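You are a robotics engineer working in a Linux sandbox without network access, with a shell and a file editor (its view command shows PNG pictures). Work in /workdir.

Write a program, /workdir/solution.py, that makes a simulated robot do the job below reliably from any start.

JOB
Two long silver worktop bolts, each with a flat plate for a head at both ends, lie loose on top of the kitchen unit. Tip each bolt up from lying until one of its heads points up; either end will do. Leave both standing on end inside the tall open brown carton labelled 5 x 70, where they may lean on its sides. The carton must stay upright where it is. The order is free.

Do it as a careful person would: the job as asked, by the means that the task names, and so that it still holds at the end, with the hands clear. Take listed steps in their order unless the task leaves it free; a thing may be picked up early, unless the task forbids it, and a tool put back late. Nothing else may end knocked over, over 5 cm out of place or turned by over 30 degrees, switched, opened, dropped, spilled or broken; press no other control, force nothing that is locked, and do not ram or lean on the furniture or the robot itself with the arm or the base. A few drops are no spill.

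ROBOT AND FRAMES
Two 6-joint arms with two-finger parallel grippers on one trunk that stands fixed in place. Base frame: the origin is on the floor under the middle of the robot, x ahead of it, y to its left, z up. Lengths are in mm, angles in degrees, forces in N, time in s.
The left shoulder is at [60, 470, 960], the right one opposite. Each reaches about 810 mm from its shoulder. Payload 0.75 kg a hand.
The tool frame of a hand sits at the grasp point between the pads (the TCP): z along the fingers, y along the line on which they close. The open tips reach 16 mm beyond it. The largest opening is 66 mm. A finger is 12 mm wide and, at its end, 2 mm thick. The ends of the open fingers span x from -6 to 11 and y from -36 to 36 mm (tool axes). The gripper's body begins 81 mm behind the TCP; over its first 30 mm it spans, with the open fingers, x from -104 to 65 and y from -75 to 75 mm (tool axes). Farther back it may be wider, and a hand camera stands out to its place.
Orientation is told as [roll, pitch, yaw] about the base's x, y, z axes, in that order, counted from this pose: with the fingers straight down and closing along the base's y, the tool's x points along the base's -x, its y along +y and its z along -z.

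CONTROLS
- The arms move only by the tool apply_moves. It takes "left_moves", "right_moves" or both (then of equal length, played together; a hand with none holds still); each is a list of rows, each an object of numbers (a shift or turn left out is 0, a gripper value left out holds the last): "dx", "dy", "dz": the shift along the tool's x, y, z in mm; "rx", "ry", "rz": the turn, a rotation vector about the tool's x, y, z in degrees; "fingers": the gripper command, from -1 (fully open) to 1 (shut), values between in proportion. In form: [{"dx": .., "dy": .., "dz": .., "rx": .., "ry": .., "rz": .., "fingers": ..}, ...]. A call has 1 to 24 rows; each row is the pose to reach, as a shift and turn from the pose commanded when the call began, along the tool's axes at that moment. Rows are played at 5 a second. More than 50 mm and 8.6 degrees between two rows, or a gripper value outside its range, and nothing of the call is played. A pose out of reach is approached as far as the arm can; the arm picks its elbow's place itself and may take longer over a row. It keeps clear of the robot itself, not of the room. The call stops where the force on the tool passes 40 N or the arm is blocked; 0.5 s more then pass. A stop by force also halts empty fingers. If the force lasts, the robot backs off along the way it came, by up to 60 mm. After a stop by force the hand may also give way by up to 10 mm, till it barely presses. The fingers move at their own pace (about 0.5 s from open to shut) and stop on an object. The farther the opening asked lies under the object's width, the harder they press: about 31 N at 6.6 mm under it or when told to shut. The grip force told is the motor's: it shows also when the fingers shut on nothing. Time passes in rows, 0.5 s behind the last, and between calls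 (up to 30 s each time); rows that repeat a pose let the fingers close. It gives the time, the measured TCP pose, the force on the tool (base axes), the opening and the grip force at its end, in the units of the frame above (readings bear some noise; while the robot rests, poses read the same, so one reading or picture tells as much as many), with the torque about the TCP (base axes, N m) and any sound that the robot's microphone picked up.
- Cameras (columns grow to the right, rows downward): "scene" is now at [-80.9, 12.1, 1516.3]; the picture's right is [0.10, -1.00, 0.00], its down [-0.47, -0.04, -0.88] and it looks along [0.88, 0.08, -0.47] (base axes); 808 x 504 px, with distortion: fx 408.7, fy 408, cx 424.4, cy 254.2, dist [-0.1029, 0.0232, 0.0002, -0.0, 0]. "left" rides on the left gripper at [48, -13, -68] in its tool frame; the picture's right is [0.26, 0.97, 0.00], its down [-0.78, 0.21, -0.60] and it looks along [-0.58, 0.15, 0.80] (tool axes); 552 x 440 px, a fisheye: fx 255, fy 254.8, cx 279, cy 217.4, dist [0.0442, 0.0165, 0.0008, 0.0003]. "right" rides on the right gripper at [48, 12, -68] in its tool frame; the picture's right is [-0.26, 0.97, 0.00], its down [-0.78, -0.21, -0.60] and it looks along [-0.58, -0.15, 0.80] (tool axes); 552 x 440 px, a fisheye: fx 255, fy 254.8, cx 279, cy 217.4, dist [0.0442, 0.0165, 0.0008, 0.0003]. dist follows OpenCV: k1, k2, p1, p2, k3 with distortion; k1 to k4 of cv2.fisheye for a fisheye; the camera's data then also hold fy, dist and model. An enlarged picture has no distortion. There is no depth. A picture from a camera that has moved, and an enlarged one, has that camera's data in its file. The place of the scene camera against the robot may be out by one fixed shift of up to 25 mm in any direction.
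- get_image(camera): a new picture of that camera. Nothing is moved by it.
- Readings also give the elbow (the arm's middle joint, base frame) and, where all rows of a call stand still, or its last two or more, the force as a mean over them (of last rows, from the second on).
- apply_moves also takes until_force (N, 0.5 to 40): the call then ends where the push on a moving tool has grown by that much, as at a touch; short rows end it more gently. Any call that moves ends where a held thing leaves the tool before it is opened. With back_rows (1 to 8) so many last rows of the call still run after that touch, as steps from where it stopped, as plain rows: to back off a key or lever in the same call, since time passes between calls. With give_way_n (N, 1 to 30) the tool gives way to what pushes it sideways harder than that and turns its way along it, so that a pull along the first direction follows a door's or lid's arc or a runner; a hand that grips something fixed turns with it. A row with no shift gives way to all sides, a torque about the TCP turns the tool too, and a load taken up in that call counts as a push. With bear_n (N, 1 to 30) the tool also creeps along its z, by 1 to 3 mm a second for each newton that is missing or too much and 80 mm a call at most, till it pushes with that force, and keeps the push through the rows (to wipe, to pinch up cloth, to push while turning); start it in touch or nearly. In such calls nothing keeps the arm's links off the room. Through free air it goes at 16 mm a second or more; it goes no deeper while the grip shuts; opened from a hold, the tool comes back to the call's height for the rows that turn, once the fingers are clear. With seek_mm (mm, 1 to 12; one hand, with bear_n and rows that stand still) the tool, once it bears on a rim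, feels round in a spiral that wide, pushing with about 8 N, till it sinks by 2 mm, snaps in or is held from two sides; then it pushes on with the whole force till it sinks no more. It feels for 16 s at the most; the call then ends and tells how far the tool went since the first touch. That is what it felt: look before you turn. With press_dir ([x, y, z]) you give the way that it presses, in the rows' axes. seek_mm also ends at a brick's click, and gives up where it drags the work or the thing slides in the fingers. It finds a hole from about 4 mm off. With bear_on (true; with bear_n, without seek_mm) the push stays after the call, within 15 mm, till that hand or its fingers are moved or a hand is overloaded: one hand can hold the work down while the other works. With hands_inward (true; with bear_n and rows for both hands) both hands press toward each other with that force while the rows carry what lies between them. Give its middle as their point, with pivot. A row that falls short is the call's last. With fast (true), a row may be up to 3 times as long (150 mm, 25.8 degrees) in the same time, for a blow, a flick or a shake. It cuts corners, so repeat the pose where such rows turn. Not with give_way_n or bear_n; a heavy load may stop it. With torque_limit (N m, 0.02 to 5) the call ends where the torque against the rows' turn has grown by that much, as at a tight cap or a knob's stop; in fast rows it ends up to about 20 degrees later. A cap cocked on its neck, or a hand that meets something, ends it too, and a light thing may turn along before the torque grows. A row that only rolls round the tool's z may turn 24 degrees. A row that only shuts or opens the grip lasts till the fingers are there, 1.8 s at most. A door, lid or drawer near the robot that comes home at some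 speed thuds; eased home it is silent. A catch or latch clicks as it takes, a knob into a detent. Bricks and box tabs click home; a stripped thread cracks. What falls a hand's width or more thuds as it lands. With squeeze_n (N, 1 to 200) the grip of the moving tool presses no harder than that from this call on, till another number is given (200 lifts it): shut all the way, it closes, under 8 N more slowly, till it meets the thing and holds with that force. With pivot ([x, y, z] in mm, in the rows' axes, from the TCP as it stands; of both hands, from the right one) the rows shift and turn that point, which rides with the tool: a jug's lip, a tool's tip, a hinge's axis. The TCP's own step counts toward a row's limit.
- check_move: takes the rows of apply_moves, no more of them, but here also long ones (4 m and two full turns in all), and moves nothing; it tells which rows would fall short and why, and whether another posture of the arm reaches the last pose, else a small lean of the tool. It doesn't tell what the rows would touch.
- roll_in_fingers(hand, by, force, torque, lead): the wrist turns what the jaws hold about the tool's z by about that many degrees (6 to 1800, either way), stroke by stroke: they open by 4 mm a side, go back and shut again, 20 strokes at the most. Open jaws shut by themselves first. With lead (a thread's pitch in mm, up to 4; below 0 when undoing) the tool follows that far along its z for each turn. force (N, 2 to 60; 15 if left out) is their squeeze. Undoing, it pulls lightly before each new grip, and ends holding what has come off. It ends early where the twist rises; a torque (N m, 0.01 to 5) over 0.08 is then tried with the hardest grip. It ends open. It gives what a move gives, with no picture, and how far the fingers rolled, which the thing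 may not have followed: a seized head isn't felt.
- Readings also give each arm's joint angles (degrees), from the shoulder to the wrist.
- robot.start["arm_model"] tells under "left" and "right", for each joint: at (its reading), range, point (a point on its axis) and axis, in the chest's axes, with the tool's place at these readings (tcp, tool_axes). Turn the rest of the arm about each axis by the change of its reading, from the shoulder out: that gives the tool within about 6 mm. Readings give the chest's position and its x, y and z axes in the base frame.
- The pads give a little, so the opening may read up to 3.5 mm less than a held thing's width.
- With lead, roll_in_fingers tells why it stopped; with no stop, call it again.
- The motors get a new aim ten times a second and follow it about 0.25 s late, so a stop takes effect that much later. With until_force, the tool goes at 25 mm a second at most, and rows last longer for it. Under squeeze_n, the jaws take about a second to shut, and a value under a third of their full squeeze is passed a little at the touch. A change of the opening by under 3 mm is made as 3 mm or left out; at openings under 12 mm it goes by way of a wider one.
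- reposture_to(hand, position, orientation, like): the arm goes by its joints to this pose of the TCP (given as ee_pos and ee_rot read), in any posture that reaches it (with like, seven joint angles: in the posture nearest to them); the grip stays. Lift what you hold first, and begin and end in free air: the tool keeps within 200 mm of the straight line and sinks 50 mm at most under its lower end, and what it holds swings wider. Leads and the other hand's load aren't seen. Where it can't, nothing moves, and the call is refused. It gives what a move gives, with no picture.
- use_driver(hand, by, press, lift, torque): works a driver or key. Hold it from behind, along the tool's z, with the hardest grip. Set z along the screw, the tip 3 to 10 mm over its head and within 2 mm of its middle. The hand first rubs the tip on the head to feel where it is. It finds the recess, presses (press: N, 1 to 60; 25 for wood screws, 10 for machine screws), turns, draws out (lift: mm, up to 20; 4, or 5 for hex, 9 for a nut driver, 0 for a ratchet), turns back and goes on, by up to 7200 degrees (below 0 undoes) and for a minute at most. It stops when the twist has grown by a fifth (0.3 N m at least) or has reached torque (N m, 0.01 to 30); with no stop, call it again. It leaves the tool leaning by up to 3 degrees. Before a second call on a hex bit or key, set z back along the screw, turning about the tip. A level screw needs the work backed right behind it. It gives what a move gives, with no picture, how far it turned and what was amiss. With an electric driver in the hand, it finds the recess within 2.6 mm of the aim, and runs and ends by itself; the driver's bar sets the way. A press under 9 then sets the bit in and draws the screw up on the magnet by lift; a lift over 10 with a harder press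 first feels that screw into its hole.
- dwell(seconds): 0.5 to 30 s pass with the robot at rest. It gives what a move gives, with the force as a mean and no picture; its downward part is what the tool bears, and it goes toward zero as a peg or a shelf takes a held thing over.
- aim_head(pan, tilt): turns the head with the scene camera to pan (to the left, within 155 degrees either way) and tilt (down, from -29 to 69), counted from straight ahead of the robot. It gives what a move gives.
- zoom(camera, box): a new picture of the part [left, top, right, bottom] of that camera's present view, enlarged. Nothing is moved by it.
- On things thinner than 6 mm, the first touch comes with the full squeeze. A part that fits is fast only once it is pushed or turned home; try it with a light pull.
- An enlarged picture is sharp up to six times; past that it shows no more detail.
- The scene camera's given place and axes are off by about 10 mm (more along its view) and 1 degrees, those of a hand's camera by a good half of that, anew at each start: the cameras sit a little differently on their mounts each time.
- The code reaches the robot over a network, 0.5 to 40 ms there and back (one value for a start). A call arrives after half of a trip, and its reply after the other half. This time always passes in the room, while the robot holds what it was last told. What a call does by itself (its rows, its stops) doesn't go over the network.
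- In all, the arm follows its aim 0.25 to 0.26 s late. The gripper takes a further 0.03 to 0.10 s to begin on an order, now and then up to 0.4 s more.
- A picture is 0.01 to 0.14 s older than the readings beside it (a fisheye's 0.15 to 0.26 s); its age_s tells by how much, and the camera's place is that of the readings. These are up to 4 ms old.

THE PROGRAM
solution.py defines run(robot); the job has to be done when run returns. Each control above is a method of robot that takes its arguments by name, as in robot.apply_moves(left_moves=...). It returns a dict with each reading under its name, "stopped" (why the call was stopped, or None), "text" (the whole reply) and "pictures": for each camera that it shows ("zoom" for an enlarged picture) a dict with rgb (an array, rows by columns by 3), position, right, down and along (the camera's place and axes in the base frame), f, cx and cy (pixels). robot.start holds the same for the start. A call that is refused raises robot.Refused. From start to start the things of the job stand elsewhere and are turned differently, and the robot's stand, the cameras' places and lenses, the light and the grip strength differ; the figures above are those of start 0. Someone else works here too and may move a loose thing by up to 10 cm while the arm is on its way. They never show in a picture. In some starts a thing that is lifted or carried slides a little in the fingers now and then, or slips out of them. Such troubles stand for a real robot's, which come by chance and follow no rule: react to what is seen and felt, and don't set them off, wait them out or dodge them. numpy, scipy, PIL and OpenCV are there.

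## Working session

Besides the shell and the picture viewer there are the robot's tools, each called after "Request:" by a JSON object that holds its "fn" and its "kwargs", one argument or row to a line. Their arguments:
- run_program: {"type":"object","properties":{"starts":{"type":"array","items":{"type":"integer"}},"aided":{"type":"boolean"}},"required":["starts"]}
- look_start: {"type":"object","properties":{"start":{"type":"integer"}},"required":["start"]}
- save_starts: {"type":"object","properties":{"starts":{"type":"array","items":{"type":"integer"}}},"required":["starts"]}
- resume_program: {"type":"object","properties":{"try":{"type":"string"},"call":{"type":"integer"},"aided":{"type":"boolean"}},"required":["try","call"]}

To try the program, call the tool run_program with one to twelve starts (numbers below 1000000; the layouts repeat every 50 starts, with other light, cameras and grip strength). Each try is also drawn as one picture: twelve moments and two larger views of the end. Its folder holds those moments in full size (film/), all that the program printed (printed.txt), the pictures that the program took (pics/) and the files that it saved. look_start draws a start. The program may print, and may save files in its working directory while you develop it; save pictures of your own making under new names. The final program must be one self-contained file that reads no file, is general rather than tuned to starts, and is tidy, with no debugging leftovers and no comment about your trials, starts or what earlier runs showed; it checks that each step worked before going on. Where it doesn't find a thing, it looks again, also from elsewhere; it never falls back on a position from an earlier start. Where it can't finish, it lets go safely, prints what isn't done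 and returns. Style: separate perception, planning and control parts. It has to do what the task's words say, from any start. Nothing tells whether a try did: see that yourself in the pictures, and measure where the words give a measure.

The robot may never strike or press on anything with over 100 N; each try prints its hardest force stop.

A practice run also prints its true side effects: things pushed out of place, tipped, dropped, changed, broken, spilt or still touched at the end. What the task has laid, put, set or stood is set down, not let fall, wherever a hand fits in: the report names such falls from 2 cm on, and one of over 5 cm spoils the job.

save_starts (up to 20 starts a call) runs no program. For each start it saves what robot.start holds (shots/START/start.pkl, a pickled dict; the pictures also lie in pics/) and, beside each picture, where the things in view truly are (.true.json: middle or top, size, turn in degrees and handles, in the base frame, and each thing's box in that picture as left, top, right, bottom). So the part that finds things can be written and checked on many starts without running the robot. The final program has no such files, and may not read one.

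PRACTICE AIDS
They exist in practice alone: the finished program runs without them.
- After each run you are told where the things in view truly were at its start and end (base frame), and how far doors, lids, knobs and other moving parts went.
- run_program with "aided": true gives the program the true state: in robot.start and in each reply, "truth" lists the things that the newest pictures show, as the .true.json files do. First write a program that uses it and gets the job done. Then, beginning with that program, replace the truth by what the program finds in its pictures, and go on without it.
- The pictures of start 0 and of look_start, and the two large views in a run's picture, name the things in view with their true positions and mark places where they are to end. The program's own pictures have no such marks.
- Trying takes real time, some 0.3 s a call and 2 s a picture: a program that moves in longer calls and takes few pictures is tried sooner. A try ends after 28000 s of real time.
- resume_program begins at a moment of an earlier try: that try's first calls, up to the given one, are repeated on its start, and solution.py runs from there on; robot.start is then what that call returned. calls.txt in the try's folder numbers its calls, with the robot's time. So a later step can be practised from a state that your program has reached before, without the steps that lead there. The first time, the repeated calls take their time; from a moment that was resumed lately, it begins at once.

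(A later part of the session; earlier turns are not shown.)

```bash
cd /workdir && cat src/a_geometry.py src/b_shapes.py src/c_vision.py
```

```text
"""Stand two worktop bolts on end in an open carton.

Parts: geometry, perception (edge models fitted to pictures), planning (grips, reach and
clearance), control (the soft arms) and the job itself. Lengths are in mm, angles in degrees,
and a pose is a 4 x 4 matrix.
"""
import itertools
from collections import namedtuple

import cv2
import numpy as np
from numpy.lib.stride_tricks import sliding_window_view
from scipy.ndimage import gaussian_filter1d
from scipy.spatial import ConvexHull
from scipy.spatial.transform import Rotation


class Setback(Exception):
    """A step did not work out."""


# ======================================================================================
# Geometry
# ======================================================================================

X, Y, Z = np.eye(3)


def unit(v):
    v = np.asarray(v, float)
    return v / np.maximum(np.linalg.norm(v, axis=-1, keepdims=True), 1e-9)


def rot(vector):
    """The rotation matrix (or matrices) of a rotation vector in degrees."""
    turns = Rotation.from_rotvec(np.reshape(vector, (-1, 3)), degrees=True)
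    return turns.as_matrix().reshape(np.shape(vector) + (3,))


def rotvec(matrix):
    return Rotation.from_matrix(matrix).as_rotvec(degrees=True)


def make_pose(position=(0, 0, 0), axes=np.eye(3)):
    position, axes = np.asarray(position, float), np.asarray(axes, float)
    pose = np.zeros(np.broadcast_shapes(position.shape[:-1], axes.shape[:-2]) + (4, 4))
    pose[..., :3, :3], pose[..., :3, 3], pose[..., 3, 3] = axes, position, 1
    return pose


def inv(pose):
    back = np.swapaxes(pose[..., :3, :3], -1, -2)
    return make_pose(-(back @ pose[..., :3, 3:])[..., 0], back)


def carry(pose, points):
    """Points of a pose's own frame, in the frame that the pose is given in."""
    return points @ np.swapaxes(pose[..., :3, :3], -1, -2) + pose[..., None, :3, 3]


def moved(pose, shift=(0, 0, 0), turn=(0, 0, 0)):
    """A pose shifted, and turned about its own origin, along the outer axes."""
    return make_pose(pose[..., :3, 3] + shift, rot(turn) @ pose[..., :3, :3])


def offset(pose, start):
    """The shift and turn (six numbers) that take start to pose."""
    return np.r_[pose[:3, 3] - start[:3, 3], rotvec(pose[:3, :3] @ start[:3, :3].T)]


def gap(pose, start):
    """The distance and the angle between two poses."""
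    step = offset(pose, start)
    return np.linalg.norm(step[:3]), np.linalg.norm(step[3:])


def blend(start, end, share):
    step = share * offset(end, start)
    return moved(start, step[:3], step[3:])


def heading(vector):
    return np.degrees(np.arctan2(vector[1], vector[0]))


def level(angle):
    """The level unit vector (or vectors) with this heading."""
    angle = np.radians(angle)
    return np.stack([np.cos(angle), np.sin(angle), 0 * angle], -1)


def upright(pose):
    return make_pose(pose[:3, 3], rot(heading(pose[:3, 0]) * Z))


def angle_between(a, b):
    return np.degrees(np.arccos(np.clip(unit(a) @ unit(b), -1, 1)))


class Kinematics:
    """Closed-form model of one arm, measured from the robot's own description of it.

    Joints: waist, shoulder, elbow, forearm roll, wrist pitch, wrist roll. The elbow is up and
    the wrist pitch is positive, which is the posture that the arm starts in.
    """

    def __init__(self, start, side):
        model = start["arm_model"][side]
        points = np.array(model["point"])
        upper = points[3] - points[1]
        self.shoulder = points[1] + start["chest position"]
        self.upper = np.linalg.norm(upper)
        self.fore = np.linalg.norm(points[5] - points[3])
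        self.hand = np.linalg.norm(model["tcp"] - points[5])
        self.bend = np.degrees(np.arctan2(upper[0], upper[2])) - model["at"][1]
        self.low, self.high = np.delete(np.array(model["range"], float), 2, 0).T

    def joints(self, poses):
        axes = poses[..., :3, :3]
        wrist = poses[..., :3, 3] - self.hand * axes[..., 2] - self.shoulder
        far = np.linalg.norm(wrist, axis=-1)
        a, b = self.upper, self.fore
        waist = np.arctan2(wrist[..., 1], wrist[..., 0])
        slope = np.arctan2(np.hypot(wrist[..., 0], wrist[..., 1]), wrist[..., 2])
        upper = slope - np.arccos(np.clip((a * a + far * far - b * b) / (2 * a * far), -1, 1))
        fore = slope + np.arccos(np.clip((b * b + far * far - a * a) / (2 * b * far), -1, 1))
        forearm = Rotation.from_euler("ZY", np.stack([waist, fore], -1).reshape(-1, 2))
        m = np.swapaxes(forearm.as_matrix().reshape(axes.shape), -1, -2) @ axes
        q = np.degrees(np.stack([waist, upper, fore - upper,
                                 np.arctan2(m[..., 1, 2], m[..., 0, 2]),
                                 np.arccos(np.clip(m[..., 2, 2], -1, 1)),
                                 np.arctan2(m[..., 2, 1], -m[..., 2, 0])], -1))
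        return q + self.bend * np.array([0, -1, 1, 0, 0, 0])

    def links(self, q):
        """The poses of the forearm (at the wrist) and of the tool at these joint angles."""
        q = np.asarray(q, float)
        waist = rot(q[..., 0:1] * Z)
        forearm = waist @ rot((q[..., 1:2] + q[..., 2:3]) * Y) @ rot(q[..., 3:4] * Z)
        axes = forearm @ rot(q[..., 4:5] * Y) @ rot(q[..., 5:6] * Z)
        elbow = self.shoulder + self.upper * (waist @ rot((q[..., 1:2] + self.bend) * Y))[..., 2]
        wrist = elbow + self.fore * forearm[..., 2]
        return make_pose(wrist, forearm), make_pose(wrist + self.hand * axes[..., 2], axes)

    def pose(self, q):
        return self.links(q)[1]

    def margin(self, q):
        """Degrees left to a joint's end, to a straight wrist or (2 mm each) to full stretch."""
        low = np.maximum(self.low, [-180, -180, -180, -180, 8, -180])
        stretch = (self.upper + self.fore) * (1 - np.cos(np.radians(q[..., 2] - self.bend) / 2))
        return np.minimum(np.minimum(q - low, self.high - q).min(-1), stretch / 2 - 1)


def box_corners(low, high):
    return np.array(list(itertools.product(*zip(low, high))), float)


def box_edges(corners):
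    return [(corners[i], corners[i | bit]) for bit in (1, 2, 4) for i in range(8) if not i & bit]


def ring(x, radius, sides):
    """The corners of a regular polygon round the x axis."""
    angle = np.arange(sides) * 2 * np.pi / sides
    return np.c_[np.full(sides, x), radius * np.cos(angle), radius * np.sin(angle)]


def loop(corners):
    return list(zip(corners, np.roll(corners, -1, 0)))


def along_edges(edges, spacing):
    """Evenly spread points on straight edges, and the edges' directions there."""
    points, tangents = [np.zeros((0, 3))], [np.zeros((0, 3))]
    for a, b in edges:
        count = max(1, round(np.linalg.norm(b - a) / spacing))
        points.append(a + np.outer((np.arange(count) + 0.5) / count, b - a))
        tangents.append(np.tile(unit(b - a), (count, 1)))
    return np.vstack(points), np.vstack(tangents)


class Shape:
    """A thing made of convex solids, with the edges that it shows in a picture.

    Rods are round parts on the x axis, (from, to, radius); their outline depends on the eye.
    """

    def __init__(self, solids, edges=(), rods=(), spacing=4.0):
        self.solids, self.rods, self.spacing = solids, rods, spacing
        self.corners = np.vstack(solids)
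        self.length = np.ptp(self.corners, axis=0).max()
        self.planes = [np.unique(ConvexHull(s).equations.round(6), axis=0) for s in solids]
        self.points, self.tangents = along_edges(edges, spacing)
        cores = along_edges([(a * X, b * X) for a, b, _ in rods], spacing)[0]
        self.wire = np.unique(np.vstack([self.points, cores]).round(1), axis=0)

    def distance(self, points):
        """About how far points (own frame) lie outside the solids."""
        flat = points.reshape(-1, 3).T.astype(np.float32)
        each = [(planes[:, :3] @ flat + planes[:, 3:]).max(0)
                for planes in map(np.float32, self.planes)]
        return np.min(each, 0).reshape(points.shape[:-1])

    def hides(self, points, eye, grow=-0.15):
        """Which points (own frame) the solids, grown by so much, hide from the eye."""
        hidden = np.zeros(points.shape[:-1], bool)
        for planes in self.planes:
            outside = points @ planes[:, :3].T + planes[:, 3] - grow
            rate = (eye - points) @ planes[:, :3].T
            share = -outside / np.where(np.abs(rate) < 1e-9, 1e-9, rate)
            enter = np.where(rate <= -1e-9, share, 0).max(-1)
            leave = np.where(rate > -1e-9, share, 1).min(-1)
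            hidden |= np.maximum(enter, 0) < leave
        return hidden

    def outline(self, eye):
        """The edge points that the eye (own frame) sees, and the edges' directions."""
        aside = unit(np.cross(X, eye))
        sides = [(a * X + s * r * aside, b * X + s * r * aside)
                 for a, b, r in self.rods for s in (-1, 1)]
        points, tangents = along_edges(sides, 2 * self.spacing)
        points, tangents = np.vstack([self.points, points]), np.vstack([self.tangents, tangents])
        seen = ~self.hides(points, eye)
        return points[seen], tangents[seen]


# The bolt's frame: x along the rod toward the nut, y along the plates' long sides.
BOLTS = 2
BOLT_HALF = 75.0
ROD_RADIUS = 3.0
PLATE_X = {1: 55.0, -1: -62.0}
PLATE_HALF = np.array([1.5, 14.7, 7.6])
NUT_END, NUT_RADIUS = 69.0, 5.77
STUB = 64.5             # from here on, at both ends, the rod is free for the fingers

# The carton's frame: z up from the middle of its foot, the label toward -y, the flap at +y.
CARTON_HALF = np.array([40.0, 30.0])
CARTON_HEIGHT = 140.0
CARD = 1.5
FLAP_TOP = np.array([38.0, 205.0])
LABEL = (-32.0, 32.0, 78.5, 134.2)


def stub_middle(end):
    return end * (STUB + BOLT_HALF) / 2 * X


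def bolt_shape():
    plates = [box_corners(x * X - PLATE_HALF, x * X + PLATE_HALF) for x in PLATE_X.values()]
    nut = [ring(x, NUT_RADIUS, 6) for x in (PLATE_X[1] + PLATE_HALF[0], NUT_END)]
    ends = [ring(x, ROD_RADIUS, 8) for x in (-BOLT_HALF, BOLT_HALF)]
    rims = box_edges(plates[0]) + box_edges(plates[1])
    short = [(a, b) for a, b in rims if a[0] != b[0]]     # counted thrice: they fix the width
    edges = rims + 2 * short + list(zip(*nut)) + loop(nut[1]) + loop(ends[0]) + loop(ends[1])
    return Shape(plates + [np.vstack(nut), np.vstack(ends)], edges,
                 [(-BOLT_HALF, BOLT_HALF, ROD_RADIUS)], 3.0)


def plate_shape():
    corners = box_corners(-PLATE_HALF, PLATE_HALF)
    return Shape([corners], box_edges(corners), spacing=1.5)


def mouth_shape():
    """The carton's rim, in a frame of its own at the middle of the mouth."""
    rims = [np.array([[-w, -d, 0], [w, -d, 0], [w, d, 0], [-w, d, 0]])
            for w, d in (CARTON_HALF, CARTON_HALF - CARD)]
    return Shape([np.vstack([rims[0], rims[0] - 0.1 * Z])], loop(rims[0]) + loop(rims[1]))


def flap_shape():
    (w, d), h, t = CARTON_HALF, CARTON_HEIGHT, CARD
    corners = np.array([[x, y - back, z] for x in (-w, w) for back in (t, 0)
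                        for y, z in ((d + t, h), FLAP_TOP)])
    return Shape([corners], box_edges(corners), spacing=7.0)


def carton_shape():
    (w, d), h, t = CARTON_HALF, CARTON_HEIGHT, CARD
    flap = flap_shape().corners
    walls = [box_corners(low, high) for low, high in (
        ([-w, -d, 0], [w, t - d, h]), ([-w, d - t, 0], [w, d, h]), ([-w, -d, 0], [t - w, d, h]),
        ([w - t, -d, 0], [w, d, h]), ([-w, -d, 0], [w, d, t]))]
    left, right, low, high = LABEL
    label = np.array([[left, -d, low], [right, -d, low], [right, -d, high], [left, -d, high]])
    mouth = np.array([[t - w, t - d, h], [w - t, t - d, h], [w - t, d - t, h], [t - w, d - t, h]])
    outside = box_edges(box_corners([-w, -d, 0], [w, d, h]))
    edges = ([(a, b) for a, b in outside if min(a @ (Y + Z), b @ (Y + Z)) < d + h] + loop(mouth)
             + loop(label) + [(a, b) for a, b in box_edges(flap) if max(a[2], b[2]) > h])
    return Shape(walls + [flap], edges, spacing=7.0)


# Cross sections of a finger in the tool frame: z, then the span in x and outward from the pad.
FINGER = ((16, -2, 8, 0, 1.75), (-20, -14.3, 15, 3.3, 17.8), (-39, -22, 26, 5, 26),
          (-52, -29, 30, 6, 27), (-75, -22, 22, 6, 27))


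def finger_corners(opening, sections=FINGER):
    return [np.array([[x, side * (opening / 2 + y), z] for z, x0, x1, y0, y1 in sections
                      for x in (x0, x1) for y in (y0, y1)], float) for side in (-1, 1)]


def fingertips_shape(opening):
    """The straight ends of both fingers, which the hand's own camera sees."""
    tips = finger_corners(opening, FINGER[:2])
    edges = [(a, b) for tip in tips for a, b in box_edges(tip) if max(a[2], b[2]) > 0]
    return Shape(tips, edges, spacing=2.0)


def hand_shape(opening):
    """The gripper in its tool frame: fingers, rail, camera, the mount opposite, and wrist."""
    parts = [box_corners(low, high) for low, high in (
        ([-20, -75, -112], [32, 75, -75]), ([30, -26, -95], [65, 26, -68]),
        ([-104, -25, -145], [-45, 25, -81]), ([-45, -32, -225], [30, 32, -112]))]
    solids = finger_corners(opening) + parts
    return Shape(solids, [edge for part in parts for edge in box_edges(part)], spacing=30.0)


def forearm_shape():
    """The forearm, with z along it from the elbow and y along the wrist's pitch axis."""
    parts = [box_corners([-28, -42, -105], [28, 42, 20]),
             box_corners([-22, -22, -300], [22, 22, -105])]
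    return Shape(parts, [edge for part in parts for edge in box_edges(part)], spacing=30.0)


FULL_OPENING = 66.0
GRIP_OPENING = 22.0     # passes over a stub and meets the face of its plate
BOLT, PLATE = bolt_shape(), plate_shape()
CARTON, MOUTH, FLAP = carton_shape(), mouth_shape(), flap_shape()
HAND, OPEN_HAND, FOREARM = hand_shape(GRIP_OPENING), hand_shape(FULL_OPENING), forearm_shape()


# ======================================================================================
# Perception
# ======================================================================================

EDGE_CONTRAST = 1.0     # the step in Lab units per pixel that counts as half an edge
EDGE_BINS = 12          # edge directions that are told apart
CHROMA = 2.0            # weight of colour against brightness
CHANCE = 0.3            # the share of an outline that meets edges by mere chance
MODEL_ERROR = 0.3       # mm by which a rounded edge may miss the model's
SOFT = 2.5              # changes wider than so many pixels are shading, not edges


class View:
    """A picture, its camera, and the things in it that may hide others."""

    def __init__(self, picture):
        axes = np.column_stack([picture[name] for name in ("right", "down", "along")])
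        self.pose = make_pose(picture["position"], Rotation.from_matrix(axes).as_matrix())
        self.focal = np.array([picture["f"], picture.get("fy", picture["f"])])
        self.centre = np.array([picture["cx"], picture["cy"]])
        self.lens = np.array(picture.get("dist", np.zeros(5)), float)
        self.fisheye = picture.get("model") == "fisheye"
        self.rgb = np.asarray(picture["rgb"])
        self.size = np.array(self.rgb.shape[1::-1])
        lab = cv2.cvtColor(self.rgb.astype(np.float32) / 255, cv2.COLOR_RGB2Lab)
        self.lab = cv2.GaussianBlur(lab * np.float32([1, CHROMA, CHROMA]), (0, 0), 0.7)
        self.blockers = []
        self.veiled = np.zeros(self.rgb.shape[:2], np.uint8)
        self.maps = {}

    @property
    def eye(self):
        return self.pose[:3, 3]

    def project(self, points):
        local = (points - self.eye) @ self.pose[:3, :3]
        k = self.lens
        if self.fisheye:
            aside = np.maximum(np.linalg.norm(local[..., :2], axis=-1, keepdims=True), 1e-9)
            a = np.arctan2(aside, local[..., 2:])
            flat = local[..., :2] / aside * a * np.polyval(np.r_[k[3::-1], 1], a * a)
        else:
            flat = local[..., :2] / np.maximum(local[..., 2:], 1e-3)
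            r2 = np.minimum((flat ** 2).sum(-1, keepdims=True), 4.0)
            flat = flat * (1 + r2 * (k[0] + r2 * (k[1] + r2 * k[4])))
        return flat * self.focal + self.centre

    def inside(self, pixels, border=3):
        return ((pixels > border) & (pixels < self.size - 1 - border)).all(-1)

    def scale(self, point):
        """Pixels per millimetre at this point."""
        sight = point - self.eye
        return self.focal[0] / (np.linalg.norm(sight) if self.fisheye else sight @ self.pose[:3, 2])

    def from_above(self, centre, reach, scale):
        """A square of the level plane through centre, redrawn as if looked straight down on."""
        steps = np.arange(-reach, reach, 1 / scale)
        spots = self.project(centre - steps[:, None, None] * X - steps[:, None] * Y)
        rgb = cv2.remap(self.rgb, spots.astype(np.float32), None, cv2.INTER_CUBIC,
                        borderMode=cv2.BORDER_REPLICATE)
        sight = centre - self.eye
        view = View(dict(rgb=rgb, position=self.eye, right=-Y, down=-X, along=-Z,
                         f=-scale * sight[2], cx=scale * (reach + sight[1]),
                         cy=scale * (reach + sight[0])))
        view.blockers = list(self.blockers)
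        view.veiled[~self.inside(spots)] = 1
        return view

    def reframe(self, pose):
        """Tell the camera and what blocks it in another frame, in which the old one has this pose."""
        self.pose = pose @ self.pose
        self.blockers = [(shape, pose @ place, grow) for shape, place, grow in self.blockers]

    def veil(self, shape, pose):
        """From now on ignore the part of the picture that this thing accounts for."""
        for solid in shape.solids:
            corners = cv2.convexHull(self.project(carry(pose, solid)).round().astype(np.int32))
            cv2.fillConvexPoly(self.veiled, corners, 1)
            cv2.polylines(self.veiled, [corners], True, 1, round(2 * self.scale(pose[:3, 3])))
        self.maps = {}

    def shows(self, points):
        """Which points are in the picture, and neither hidden nor veiled."""
        pixels = self.project(points)
        columns, rows = np.clip(pixels, 0, self.size - 1).astype(int).T
        return self.inside(pixels) & self.unblocked(points) & (self.veiled[rows, columns] == 0)

    def unblocked(self, points):
        free = np.ones(points.shape[:-1], bool)
        for shape, pose, grow in self.blockers:
            back = inv(pose)
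            free &= ~shape.hides(carry(back, points), carry(back, self.eye[None])[0], grow)
        return free

    def outline(self, shape, pose):
        """A thing's edge points (world), their pixels and the edges' normals in the picture."""
        points, tangents = shape.outline(carry(inv(pose), self.eye[None])[0])
        points, tangents = carry(pose, points), tangents @ pose[:3, :3].T
        pixels = self.project(points)
        along = unit(self.project(points + 0.5 * tangents) - pixels)
        return points, pixels, along[:, ::-1] * [-1, 1]

    def colours(self, pixels):
        flat = pixels.reshape(len(pixels), -1, 2).astype(np.float32)
        found = cv2.remap(self.lab, flat, None, cv2.INTER_LINEAR, borderMode=cv2.BORDER_REPLICATE)
        return found.reshape(pixels.shape[:-1] + (3,))

    def nearest_edges(self, pixels, normals, reach):
        """For each point: how far along its normal an edge of the picture lies, and how clear."""
        span = int(np.ceil(2.5 * reach)) + 6
        steps = np.arange(-span, span + 1.0)
        sideways = np.arange(-4, 5, 2.0)[:, None] * (normals[:, None, ::-1] * [-1, 1])
        spots = (pixels[:, None] + steps[:, None] * normals[:, None])[:, :, None]
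        profile = self.colours(spots + sideways[:, None]).mean(2)
        slope = (profile[:, 2:] - profile[:, :-2]) / 2
        sharp = slope - gaussian_filter1d(slope, SOFT, axis=1, mode="nearest")
        slope = np.maximum((sharp * unit(slope)).sum(-1), 0)
        before, peak, after = slope[:, :-2], slope[:, 1:-1], slope[:, 2:]
        place = steps[2:-2] + (after - before) / np.maximum(4 * peak - 2 * (before + after), 1e-6)
        clarity = np.where((peak >= before) & (peak > after),
                           peak ** 2 / (peak ** 2 + EDGE_CONTRAST ** 2), 0)
        merit = clarity * np.exp(-0.5 * (place / reach) ** 2)
        best = np.arange(len(pixels)), merit.argmax(1)
        return np.where(merit[best] > 0, place[best], 0), merit[best]

    def edge_maps(self, shrink):
        """One shrunk map for each direction, high near the edges that run that way."""
        if shrink not in self.maps:
            detail = self.lab - cv2.GaussianBlur(self.lab, (0, 0), SOFT)
            dx, dy = (cv2.Sobel(detail, -1, *order) / 8 for order in ((1, 0), (0, 1)))
            xx, xy, yy = (cv2.GaussianBlur((a * b).sum(-1), (0, 0), 0.8)
                          for a, b in ((dx, dx), (dx, dy), (dy, dy)))
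            usual = np.minimum(cv2.blur(xx + yy, (25, 25)), 30)
            maps = []
            for angle in np.arange(EDGE_BINS) * 2 * np.pi / EDGE_BINS:
                agree = np.maximum((xx - yy) * np.cos(angle) + 2 * xy * np.sin(angle), 0)
                agree *= (agree / (xx + yy + 1e-6)) ** 3 * (1 - self.veiled)
                agree /= xx + yy + EDGE_CONTRAST ** 2 + 0.3 * usual
                agree = cv2.dilate(agree.astype(np.float32), np.ones((shrink | 1,) * 2))
                agree = cv2.GaussianBlur(agree, (0, 0), 0.7 * shrink)[::shrink, ::shrink]
                maps.append(agree - 0.7 * cv2.blur(agree, (15, 15)))
            self.maps[shrink] = np.array(maps)
        return self.maps[shrink]


def sweep(view, shape, poses, reach, grain, plane=None, keep=6, pivot=np.zeros(3)):
    """Slide each trial pose's outline over the picture, by up to reach, in steps of grain.

    Returns the best unlike poses, best first. They are shifted across the line of sight, or
    within the plane with the given normal, by as much as puts the pivot (a point of the thing)
    where it was found.
    """
    found = []
    for pose in poses:
        origin = carry(pose, pivot[None])[0]
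        points, pixels, normals = view.outline(shape, pose)
        scale = view.scale(origin)
        use = view.inside(pixels, -reach * scale / 2)
        if reach < shape.length:
            use &= view.unblocked(points)
        if use.sum() < 20:
            continue
        shrink = max(1, round(grain * scale))
        span = int(reach * scale / shrink) + 1
        cells = np.round(pixels[use] / shrink).astype(int)
        corner = cells.min(0) - span
        maps = view.edge_maps(shrink)
        top = max(0, -corner.min(), *(cells.max(0) + span + 1 - maps.shape[:0:-1]))
        maps = np.pad(maps, ((0, 0), (top, top), (top, top))) if top else maps
        windows = sliding_window_view(maps, (2 * span + 1,) * 2, (1, 2))
        bins = np.round(np.arctan2(normals[use, 1], normals[use, 0]) * EDGE_BINS / np.pi)
        cells += top - span
        score = windows[bins.astype(int) % EDGE_BINS, cells[:, 1], cells[:, 0]].sum(0)
        score /= np.sqrt(use.sum())
        sight = unit(origin - view.eye)
        normal = sight if plane is None else plane
        ways = np.linalg.svd(normal[None])[2][1:]
        to_ways = np.linalg.inv(view.project(origin + ways) - view.project(origin))
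        for _ in range(2):
            row, column = np.unravel_index(score.argmax(), score.shape)
            shift = (np.array([column, row]) - span) * shrink @ to_ways @ ways
            found.append((score[row, column], moved(pose, shift)))
            score[max(0, row - 3):row + 4, max(0, column - 3):column + 4] = -1
    best = []
    for score, pose in sorted(found, key=lambda item: -item[0]):
        if all(np.greater(gap(pose, other), (4 * grain, 8)).any() for other in best):
            best.append(pose)
            if len(best) == keep:
                break
    return best


class Fit:
    """A thing's pose, drawn onto the edges in one or more views, and how well they bear it out.

    Start is the first guess. The prior is the expected pose; spread tells how far the pivot (a
    point of the thing) may have shifted from there along each axis, and the thing turned.
    """

    def __init__(self, shape, views, start, spread, prior=None, pivot=(0, 0, 0),
                 reaches=(5, 4, 3, 2, 1.5, 1, 1)):
        self.shape, self.views, self.pose = shape, views, start
        pivot = make_pose(pivot)
        prior = (start if prior is None else prior) @ pivot
        stiffness = np.diag(1 / np.square(np.asarray(spread, float)))
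        for reach in reaches:
            here = self.pose @ pivot
            slopes, errors, merits = self.match(here[:3, 3], reach)
            weighted = slopes.T * merits / (2 * reach) ** 2
            step = np.linalg.solve(weighted @ slopes + stiffness,
                                   weighted @ errors + stiffness @ offset(prior, here))
            self.pose = moved(here, step[:3], step[3:]) @ inv(pivot)
        merits = self.match(prior[:3, 3], 1.0)[2]
        strain = offset(prior, self.pose @ pivot)
        self.count = len(merits)
        self.score = merits.sum() / (self.count + 10)
        self.support = (merits - CHANCE).sum() - strain @ stiffness @ strain / 2

    def match(self, centre, reach):
        """For each edge point: how it moves with the pose, how far off its edge is, and how clear."""
        slopes, errors, merits = [np.zeros((0, 6))], [[]], [[]]
        for view in self.views:
            points, pixels, normals = view.outline(self.shape, self.pose)
            use = view.shows(points)
            if not use.any():
                continue
            points, pixels, normals = points[use], pixels[use], normals[use]
            coarse = np.clip(MODEL_ERROR * view.scale(centre), 1, 2.5)
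            pull = ((view.project(points + 0.1 * np.eye(3)[:, None]) - pixels) * normals).sum(-1)
            pull = pull.T / 0.1 / coarse
            slopes.append(np.c_[pull, np.radians(np.cross(points - centre, pull))])
            error, merit = view.nearest_edges(pixels, normals, reach * coarse)
            errors.append(error / coarse)
            merits.append(merit)
        return np.vstack(slopes), np.concatenate(errors), np.concatenate(merits)
```

```bash
cd /workdir && cat src/d_finders.py src/d_sight.py
```

```text
def best_fit(shape, views, starts, spread, prior=None, pivot=(0, 0, 0)):
    """The best of several fits, or None."""
    fits = [Fit(shape, views, start, spread, prior, pivot) for start in starts]
    return max(fits, key=lambda fit: fit.support, default=None)


def guess_cartons(view):
    """Places at worktop height, within the arms' reach, whose outline is like the carton's."""
    seeds = [make_pose([x, y, 930], rot(yaw * Z)) for x in (300, 440, 580)
             for y in range(-450, 451, 150) for yaw in range(0, 360, 15)]
    fits = [Fit(CARTON, [view], pose, [40, 40, 40, 1, 1, 10], reaches=(3, 2, 1.5, 1, 1))
            for pose in sweep(view, CARTON, seeds, 85, 3.5, Z, 16)]
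    return [fit.pose for fit in sorted(fits, key=lambda fit: -fit.support)]


def fit_carton(view, place):
    """The upright carton near this place, however it is turned."""
    sight = unit(place + 70 * Z - view.eye)
    seeds = [make_pose(place + depth * sight, rot(yaw * Z))
             for yaw in range(0, 360, 6) for depth in (-90, -45, 0, 45)]
    return best_fit(CARTON, [view], sweep(view, CARTON, seeds, 90, 1.8, None, 16),
                    [40, 40, 40, 1, 1, 10])


def refit(shape, views, pose, shift, turn, pivot=np.zeros(3)):
    """A thing that is within about this shift and turn of a pose. The last view is searched."""
    view, spot = views[-1], make_pose(carry(pose, pivot[None])[0])
    sight = unit(spot[:3, 3] - view.eye)
    turns = np.array(list(itertools.product((0, -0.7, 0.7), repeat=3))) * turn
    if turn > 5:
        turns = np.vstack([turns, turns[1:] / 2])
    depths = np.arange(-(shift // 10), shift // 10 + 1) * 10 * shift / max(shift, 10)
    seeds = [moved(spot, depth * sight, vector) @ inv(spot) @ pose
             for vector in turns for depth in depths]
    grain = max(0.5, 1.6 / view.scale(spot[:3, 3]))
    starts = sweep(view, shape, seeds, shift + 4, grain, None, 8, pivot)
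    return best_fit(shape, views, starts + [pose], [shift / 2] * 3 + [turn / 2] * 3, pose, pivot)


def camera_fix(view, carton):
    """What puts a view's camera where it sees the carton at its known pose; None if it doesn't."""
    fit = refit(CARTON, [view], carton, 12, 2.5, 100 * Z)
    note("register", fit, [view], CARTON) #DBG
    return carton @ inv(fit.pose) if fit.score > 0.55 and fit.count > 50 else None


def fit_carton_from_above(views, pose):
    """The carton from close above, where its flat rim is easier to find than the whole of it."""
    rise = CARTON_HEIGHT * Z
    seeds = [pose @ make_pose(rise + depth * Z, rot(yaw * Z))
             for depth in range(-30, 31, 5) for yaw in range(-8, 9, 2)]
    fits = [refit(CARTON, views, mouth @ make_pose(-rise), 5, 6, rise)
            for mouth in sweep(views[-1], MOUTH, seeds, 45, 1.0, pose[:3, 2], 4)]
    return max(fits, key=lambda fit: fit.support, default=None)


def end_for_end(pose):
    """The pose of a bolt turned round, with its plates in the same two places."""
    return pose @ make_pose(sum(PLATE_X.values()) * X, rot(180 * Z))


def refit_lying_bolt(view, pose):
    """A bolt that lies within a few millimetres of this pose, either way round."""
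    starts = [pose, end_for_end(pose)]
    for seed in starts[:2]:
        starts += sweep(view, BOLT, moved(seed, turn=np.outer([-2, 0, 2], Z)), 6, 0.6, Z, 2)
    return best_fit(BOLT, [view], starts, [8, 8, 2, 1, 1, 4])


def fit_lying_bolts(view, centre, reach):
    """Fits of bolts that lie within reach of centre on the level plane through it, best first."""
    fits = []
    for roll, height in ((0, PLATE_HALF[2]), (90, PLATE_HALF[1])):
        middle = centre + height * Z
        seeds = [make_pose(middle, rot(yaw * Z) @ rot(roll * X)) for yaw in range(0, 180, 3)]
        above = view.from_above(middle, reach + BOLT_HALF + 15, 1.3)
        for pose in sweep(above, BOLT, seeds, reach, 1.5, Z, 6):
            fits.append(best_fit(BOLT, [view], [pose, end_for_end(pose)], [10, 10, 3, 2, 2, 4]))
    return sorted(fits, key=lambda fit: -fit.support)


def tint(view, points):
    """How light, and how yellow for that, the picture is at those of the points that it shows."""
    points = points[view.shows(points)]
    if len(points) < 4:
        return np.nan, np.nan
    light, _, yellow = view.colours(view.project(points)).T
    return np.median(light), np.median(yellow / (light + 16))


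def fit_upper_plates(view, carton):
    """Fits of silver plates at about the height of the carton's rim, best first."""
    tilts = [0 * Z] + [16 * level(side) for side in range(0, 360, 45)]
    seeds = [carton @ make_pose(height * Z, rot(tilt) @ rot(spin * Z) @ rot(-90 * Y))
             for height in (127, 138) for tilt in tilts for spin in range(0, 180, 7)]
    fits = [Fit(PLATE, [view], pose, [3, 3, 5, 8, 8, 4])
            for pose in sweep(view, PLATE, seeds, CARTON_HALF[0], 0.8, Z, 40)]
    face = np.array(list(itertools.product([PLATE_HALF[0]], (-12, -9, -6, 6, 9, 12), (-5, 0, 5))))
    wall = tint(view, carry(carton, MOUTH.points * 0.93 + (CARTON_HEIGHT - 6) * Z))
    best = []
    for fit in sorted(fits, key=lambda fit: -fit.support):
        light, yellow = tint(view, carry(fit.pose, face))
        if (light > 1.1 * wall[0] and yellow < 0.9 * wall[1]
                and sum(gap(fit.pose, other.pose)[0] < 12 for other in best) < 2):
            best.append(fit)
    return best


def stands_in(carton, bolt):
    """Whether a bolt is within the carton's walls, with its foot down by the floor."""
    corners = carry(inv(carton) @ bolt, BOLT.corners)
    return (np.abs(corners[:, :2]) < CARTON_HALF + 7).all() and -8 < corners[:, 2].min() < 28


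def fit_standing_bolt(view, carton):
    """The best fit of a bolt on end in the carton (or None): first its upper plate, then its foot."""
    feet = carry(carton, np.array(list(itertools.product(range(-30, 31, 5), range(-20, 21, 5), [0]))))
    fits = []
    for plate in fit_upper_plates(view, carton)[:5]:
        top, ups = plate.pose[:3, 3], unit(plate.pose[:3, 3] - feet)
        thirds = unit(np.cross(ups, plate.pose[:3, 1]))
        tops = make_pose(top, np.stack([ups, np.cross(thirds, ups), thirds], -1))
        for end, turn in ((1, 0), (-1, 180)):
            pivot = PLATE_X[end] * X
            seeds = tops @ make_pose(axes=rot(turn * Z)) @ make_pose(-pivot)
            fits += [Fit(BOLT, [view], pose, [2, 2, 3, 3, 3, 3], None, pivot)
                     for pose in sweep(view, BOLT, seeds, 1, 0.8, Z, 4, pivot)]
    return max((fit for fit in fits if stands_in(carton, fit.pose)),
               key=lambda fit: fit.support, default=None)


def fit_camera_mount(view):
    """Where a hand's camera truly sits in the tool frame, from its view of the open fingers."""
    tips = fingertips_shape(FULL_OPENING)
    seeds = [make_pose(depth * view.pose[:3, 2]) for depth in range(-12, 13, 3)]
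    fit = best_fit(tips, [view], sweep(view, tips, seeds, 14, 0.5, None, 4),
                   [5, 5, 5, 0.5, 0.5, 0.5], np.eye(4))
    return inv(fit.pose) @ view.pose


def fit_held_bolt(views, held, end):
    """A bolt between the fingers (tool frame), which square it up; it may have slid or swung."""
    stub = stub_middle(end)
    pinch = make_pose(carry(held, stub[None])[0] * [1, 0, 1])
    rod = unit(held[:3, 0] * [1, 0, 1])
    axes = rot(np.degrees(np.cross(held[:3, 0], rod))) @ held[:3, :3]
    sight = unit(pinch[:3, 3] - views[-1].eye)

    def seed(swing=0, roll=0, depth=0):
        turned = make_pose(axes=axes @ rot(roll * X))
        return moved(pinch, depth * sight, swing * Y) @ turned @ make_pose(-stub)

    def fit(swings, rolls, doubt):
        seeds = itertools.starmap(seed, itertools.product(swings, rolls, (-3, 0, 3)))
        starts = [seed()] + sweep(views[-1], BOLT, seeds, 8, 0.5, None, 6, stub)
        return best_fit(BOLT, views, starts, [3, 0.7, 2.5, 5, doubt, 2], seed(), stub)

    firm, swung = fit([0], range(-10, 11, 5), 0.3), fit(range(-96, 43, 6), [0], 30)
    return swung if swung.support > firm.support + 20 else firm


SURE = 0.45             # the share of a thing's outline that must show for it to count as seen
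CLEAR = 0.62            # and the share that rules out a look-alike of the carton
LYING_SUPPORT = 42      # edge points beyond chance: more than print on a label gives
STANDING_SUPPORT = 24
HEAD_TILT = 36.0
HEAD_RADIUS = 119.0     # the head's camera sits so far off its axis, so panning shifts it
STANDPOINTS = (0, -40, 40)      # pans, counted from the carton


class Cameras:
    """Takes pictures and finds things in them.

    All places are told as the scene camera sees them with the head turned to the carton.
    """

    def __init__(self, robot, arms):
        self.robot, self.arms = robot, arms
        self.pan, self.anchored = 0.0, False
        self.turned, self.wide = None, {}
        self.lenses, self.mounts = {}, {}
        for arm in arms:
            lens = View(robot.start["pictures"][arm.side])
            lens.pose = self.mounts[arm] = inv(arm.reading) @ lens.pose
            lens.pose = fit_camera_mount(lens)
            lens.blockers = [(Shape(finger_corners(FULL_OPENING)), np.eye(4), 1.0)]
            self.lenses[arm] = lens

    def zoom(self, camera, wide, points, border):
        pixels, pad = wide.project(points), border * wide.scale(points.mean(0))
        box = np.r_[np.clip(pixels.min(0) - pad, 0, wide.size - 40),
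                    np.clip(pixels.max(0) + pad, 40, wide.size)]
        return View(self.robot.zoom(camera=camera, box=[int(v) for v in box])["pictures"]["zoom"])

    def scene(self, aside=0.0, points=None, border=25.0):
        """The scene camera's whole view, or the part round some points, with the head turned aside."""
        pan = self.pan + aside
        reply = (self.robot.dwell(seconds=0.5) if pan == self.turned
                 else self.robot.aim_head(pan=pan, tilt=HEAD_TILT))
        self.turned = pan
        for arm in self.arms:
            arm.note(reply)
        if points is None or pan not in self.wide:
            self.wide[pan] = View(self.robot.get_image(camera="scene")["pictures"]["scene"])
        view = self.wide[pan] if points is None else self.zoom("scene", self.wide[pan], points, border)
        view.blockers = [(shape, pose, 1.0) for arm in self.arms for shape, pose in arm.body()]
        return view

    @property
    def head_eyes(self):
        """Where the scene camera is at each of its standpoints."""
        swings = level(self.pan + np.array(STANDPOINTS)) - level(self.pan)
        return self.wide[self.pan].eye + HEAD_RADIUS * swings

    def hand(self, arm, points=None, border=0.0, others=()):
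        """A hand camera's whole view, or the part round some points, all in the tool frame."""
        lens = self.lenses[arm]
        if points is None:
            view = View(self.robot.get_image(camera=arm.side)["pictures"][arm.side])
            arm.reading = view.pose @ inv(self.mounts[arm])
        else:
            view = self.zoom(arm.side, lens, points, border)
        view.reframe(lens.pose @ inv(arm.reading @ self.mounts[arm]))
        view.blockers = [(Shape(finger_corners(arm.opening)), np.eye(4), 1.0)]
        view.blockers += [(shape, inv(arm.pose) @ pose, 2.0) for shape, pose in others]
        return view

    def carton_near(self, pose, aside=0.0):
        """The carton's pose, if it stands near this one, however turned; else None."""
        for border in (70, 25):
            view = self.scene(aside, carry(pose, CARTON.corners), border)
            fit = fit_carton(view, pose[:3, 3])
            fit = fit and refit(CARTON, [view], fit.pose, 12, 3)
            note("carton", fit, [view], CARTON) #DBG
            if not fit or fit.score < SURE:
                return None
            pose = fit.pose
        return upright(pose) if fit.score > CLEAR else None

    def carton_still_at(self, pose):
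        """The carton's pose, if it is within a little of this one; else None."""
        view = self.scene(0, carry(pose, CARTON.corners), 40)
        fit = refit(CARTON, [view], pose, 20, 4)
        note("carton again", fit, [view], CARTON, pose) #DBG
        return upright(fit.pose) if fit.score > CLEAR and fit.count > 80 else None

    def find_carton(self):
        """Look for the carton all over, from several standpoints."""
        for aside in STANDPOINTS:
            for guess in guess_cartons(self.scene(aside))[:3]:
                if not self.anchored:
                    self.pan = round(heading(guess[:3, 3] - self.wide[self.turned].eye))
                pose = self.carton_near(guess)
                if pose is not None:
                    self.anchored = True
                    return pose
        raise Setback("the carton is not to be seen")

    def unit_top(self, carton, points, border, aside=0.0, fix=np.eye(4)):
        """The scene camera's view round some points on the unit, its camera put right by fix."""
        view = self.scene(aside, carry(inv(fix), points), border)
        view.pose = fix @ view.pose
        view.blockers.append((CARTON, carton, 2.0))
        return view

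    def lying_bolt_at(self, pose, carton, aside=0.0, fix=np.eye(4)):
        """The pose of a lying bolt, if a close look shows it at about this one; else None."""
        view = self.unit_top(carton, carry(pose, BOLT.corners), 25, aside, fix)
        fit = refit_lying_bolt(view, pose)
        note("lying", fit, [view], BOLT) #DBG
        if fit.support < LYING_SUPPORT:
            return None
        roll = 90 * round(np.degrees(np.arctan2(fit.pose[2, 1], fit.pose[2, 2])) / 90)
        return make_pose(fit.pose[:3, 3], rot(heading(fit.pose[:3, 0]) * Z) @ rot(roll * X))

    def bolt_has_gone(self, pose, carton):
        """Whether the place of a lying bolt is in sight, and the bolt no longer there."""
        view = self.unit_top(carton, carry(pose, BOLT.corners), 25)
        fit = refit_lying_bolt(view, pose)
        note("still lying", fit, [view], BOLT) #DBG
        return fit.count > 80 and fit.score < SURE + 0.05

    def find_lying_bolts(self, carton, known, wanted):
        """Look where bolts were known to lie; for those still wanted, search the unit's top."""
        found = [self.lying_bolt_at(pose, carton) for pose in known]
        found = [pose for pose in found if pose is not None]
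        for aside in STANDPOINTS:
            if len(found) >= wanted:
                break
            fix = np.eye(4)
            if aside:
                fix = camera_fix(self.scene(aside, carry(carton, CARTON.corners)), carton)
            for along in () if fix is None else (200, -200, 0, 440, -440):
                if len(found) < wanted:
                    found += self.search(carton[:3, 3] + along * Y, found, carton, aside, fix)
        return found

    def search(self, centre, found, carton, aside, fix):
        """A list of the one bolt, or none, that lies round centre and has not been found yet."""
        patch = centre + box_corners([-150, -200, 0], [150, 200, 0])
        view = self.unit_top(carton, patch, 10, aside, fix)
        looked = list(found)
        for fit in fit_lying_bolts(view, centre, 140)[:4]:
            if fit.score > CHANCE + 0.05 and all(gap(fit.pose, pose)[0] > 18 for pose in looked):
                looked.append(fit.pose)
                pose = self.lying_bolt_at(fit.pose, carton, aside, fix)
                if pose is not None and all(gap(pose, other)[0] > 12 for other in found):
                    return [pose]
        return []

    def bolt_before_hand(self, arm, bolt, end, shift, turn, others=()):
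        """Put the arm's pose right by where its camera sees a bolt that it is about to take."""
        views = [self.hand(arm, others=others)]
        expected = inv(arm.pose) @ bolt
        span = np.outer([end, -end if shift > 10 else -0.1 * end], BOLT_HALF * X)
        views.append(self.hand(arm, carry(expected, span), 18 + shift, others))
        fit = refit(BOLT, views, expected, shift, turn, PLATE_X[end] * X)
        note("before hand", fit, views, BOLT, expected) #DBG
        if fit.score < SURE:
            raise Setback("the bolt is not where it was")
        arm.correct(bolt @ inv(fit.pose))

    def bolt_in_hand(self, arm, held, end, others=()):
        """The pose of the held bolt in the tool frame."""
        near_half = carry(held, np.outer([end, 0], BOLT_HALF * X))
        views = [self.hand(arm, others=others), self.hand(arm, near_half, 22, others)]
        fit = fit_held_bolt(views, held, end)
        note("in hand", fit, views, BOLT, held) #DBG
        if fit.score < SURE:
            raise Setback("the bolt is not to be seen in the hand")
        return fit.pose

    def carton_before_hand(self, arm, carton, others):
        """Put the arm's pose right by where its camera sees the carton, from the side."""
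        views = [self.hand(arm, others=others)]
        expected = inv(arm.pose) @ carton
        views.append(self.hand(arm, carry(expected, CARTON.corners), 60, others))
        fit = refit(CARTON, views, expected, 59, 5, 100 * Z)
        fit = refit(CARTON, views, fit.pose, 12, 5, 100 * Z)
        note("carton before hand", fit, views, CARTON, expected) #DBG
        if fit.score < SURE:
            raise Setback("the carton is not to be seen from the other hand")
        arm.correct(carton @ inv(fit.pose))

    def bolt_over_carton(self, arm, held, end, carton, shift, turn, watcher=None):
        """The pose of a held bolt against the carton, or None if it doesn't show.

        It is seen from the head's standpoints and by the watching hand, if there is one.
        """
        bolt = arm.pose @ held
        points = np.vstack([carry(bolt, BOLT.corners), carry(carton, CARTON.corners)])
        looks = [self.scene(aside, points, 12 + shift) for aside in STANDPOINTS[::-1]]
        if watcher:
            looks.append(self.hand(watcher, carry(inv(watcher.pose), points), 12 + shift, arm.body()))
            looks[-1].reframe(watcher.pose)
        views = []
        for view in looks:
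            fix = camera_fix(view, carton)
            if fix is not None:
                view.pose = fix @ view.pose
                view.blockers.append((CARTON, carton, 1.0))
                views.append(view)
        if not views:
            raise Setback("the carton is not to be seen where it was")
        views.sort(key=lambda view: view.shows(view.outline(BOLT, bolt)[0]).sum())
        fit = refit(BOLT, views, bolt, shift, turn, PLATE_X[end] * X)
        note("stereo", fit, views, BOLT, bolt) #DBG
        return fit.pose if fit.score > SURE and fit.count > 60 else None

    def bolts_in_carton(self, arm, carton, most):
        """The poses of the bolts that stand in the carton, as a hand's camera sees from above."""
        views = [self.hand(arm)]
        fit = fit_carton_from_above(views, inv(arm.pose) @ carton)
        note("peek", fit, views, CARTON, inv(arm.pose) @ carton) #DBG
        if not fit or fit.score < SURE:
            raise Setback("the carton is not to be seen from above")
        mouth = box_corners([*-CARTON_HALF, CARTON_HEIGHT], [*CARTON_HALF, BOLT_HALF * 2])
        views.append(self.hand(arm, carry(fit.pose, mouth), 4))
        fit = Fit(CARTON, views, fit.pose, [2, 2, 2, 1, 1, 1], pivot=CARTON_HEIGHT * Z)
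        arm.correct(carton @ inv(fit.pose))
        views[-1].reframe(arm.pose)
        view, found = views[-1].from_above(carton[:3, 3] + 135 * Z, 55, 4.5), []
        view.blockers.append((CARTON, carton, 0.5))
        for _ in range(most):
            fit = fit_standing_bolt(view, carton)
            note("standing", fit, [view], BOLT) #DBG
            if fit: print("    support", round(fit.support), "foot", round(lowest(BOLT, fit.pose) - carton[2, 3], 1)) #DBG
            if not fit or fit.support < STANDING_SUPPORT:
                break
            view.veil(BOLT, fit.pose)
            sight, foot = fit.pose[:3, 3] - view.eye, carry(fit.pose, BOLT.corners)[:, 2].min()
            found.append(moved(fit.pose, sight / sight[2] * (carton[2, 3] + CARD - foot)))
            truth_check(carton, found[-1]) #DBG
        return found
```

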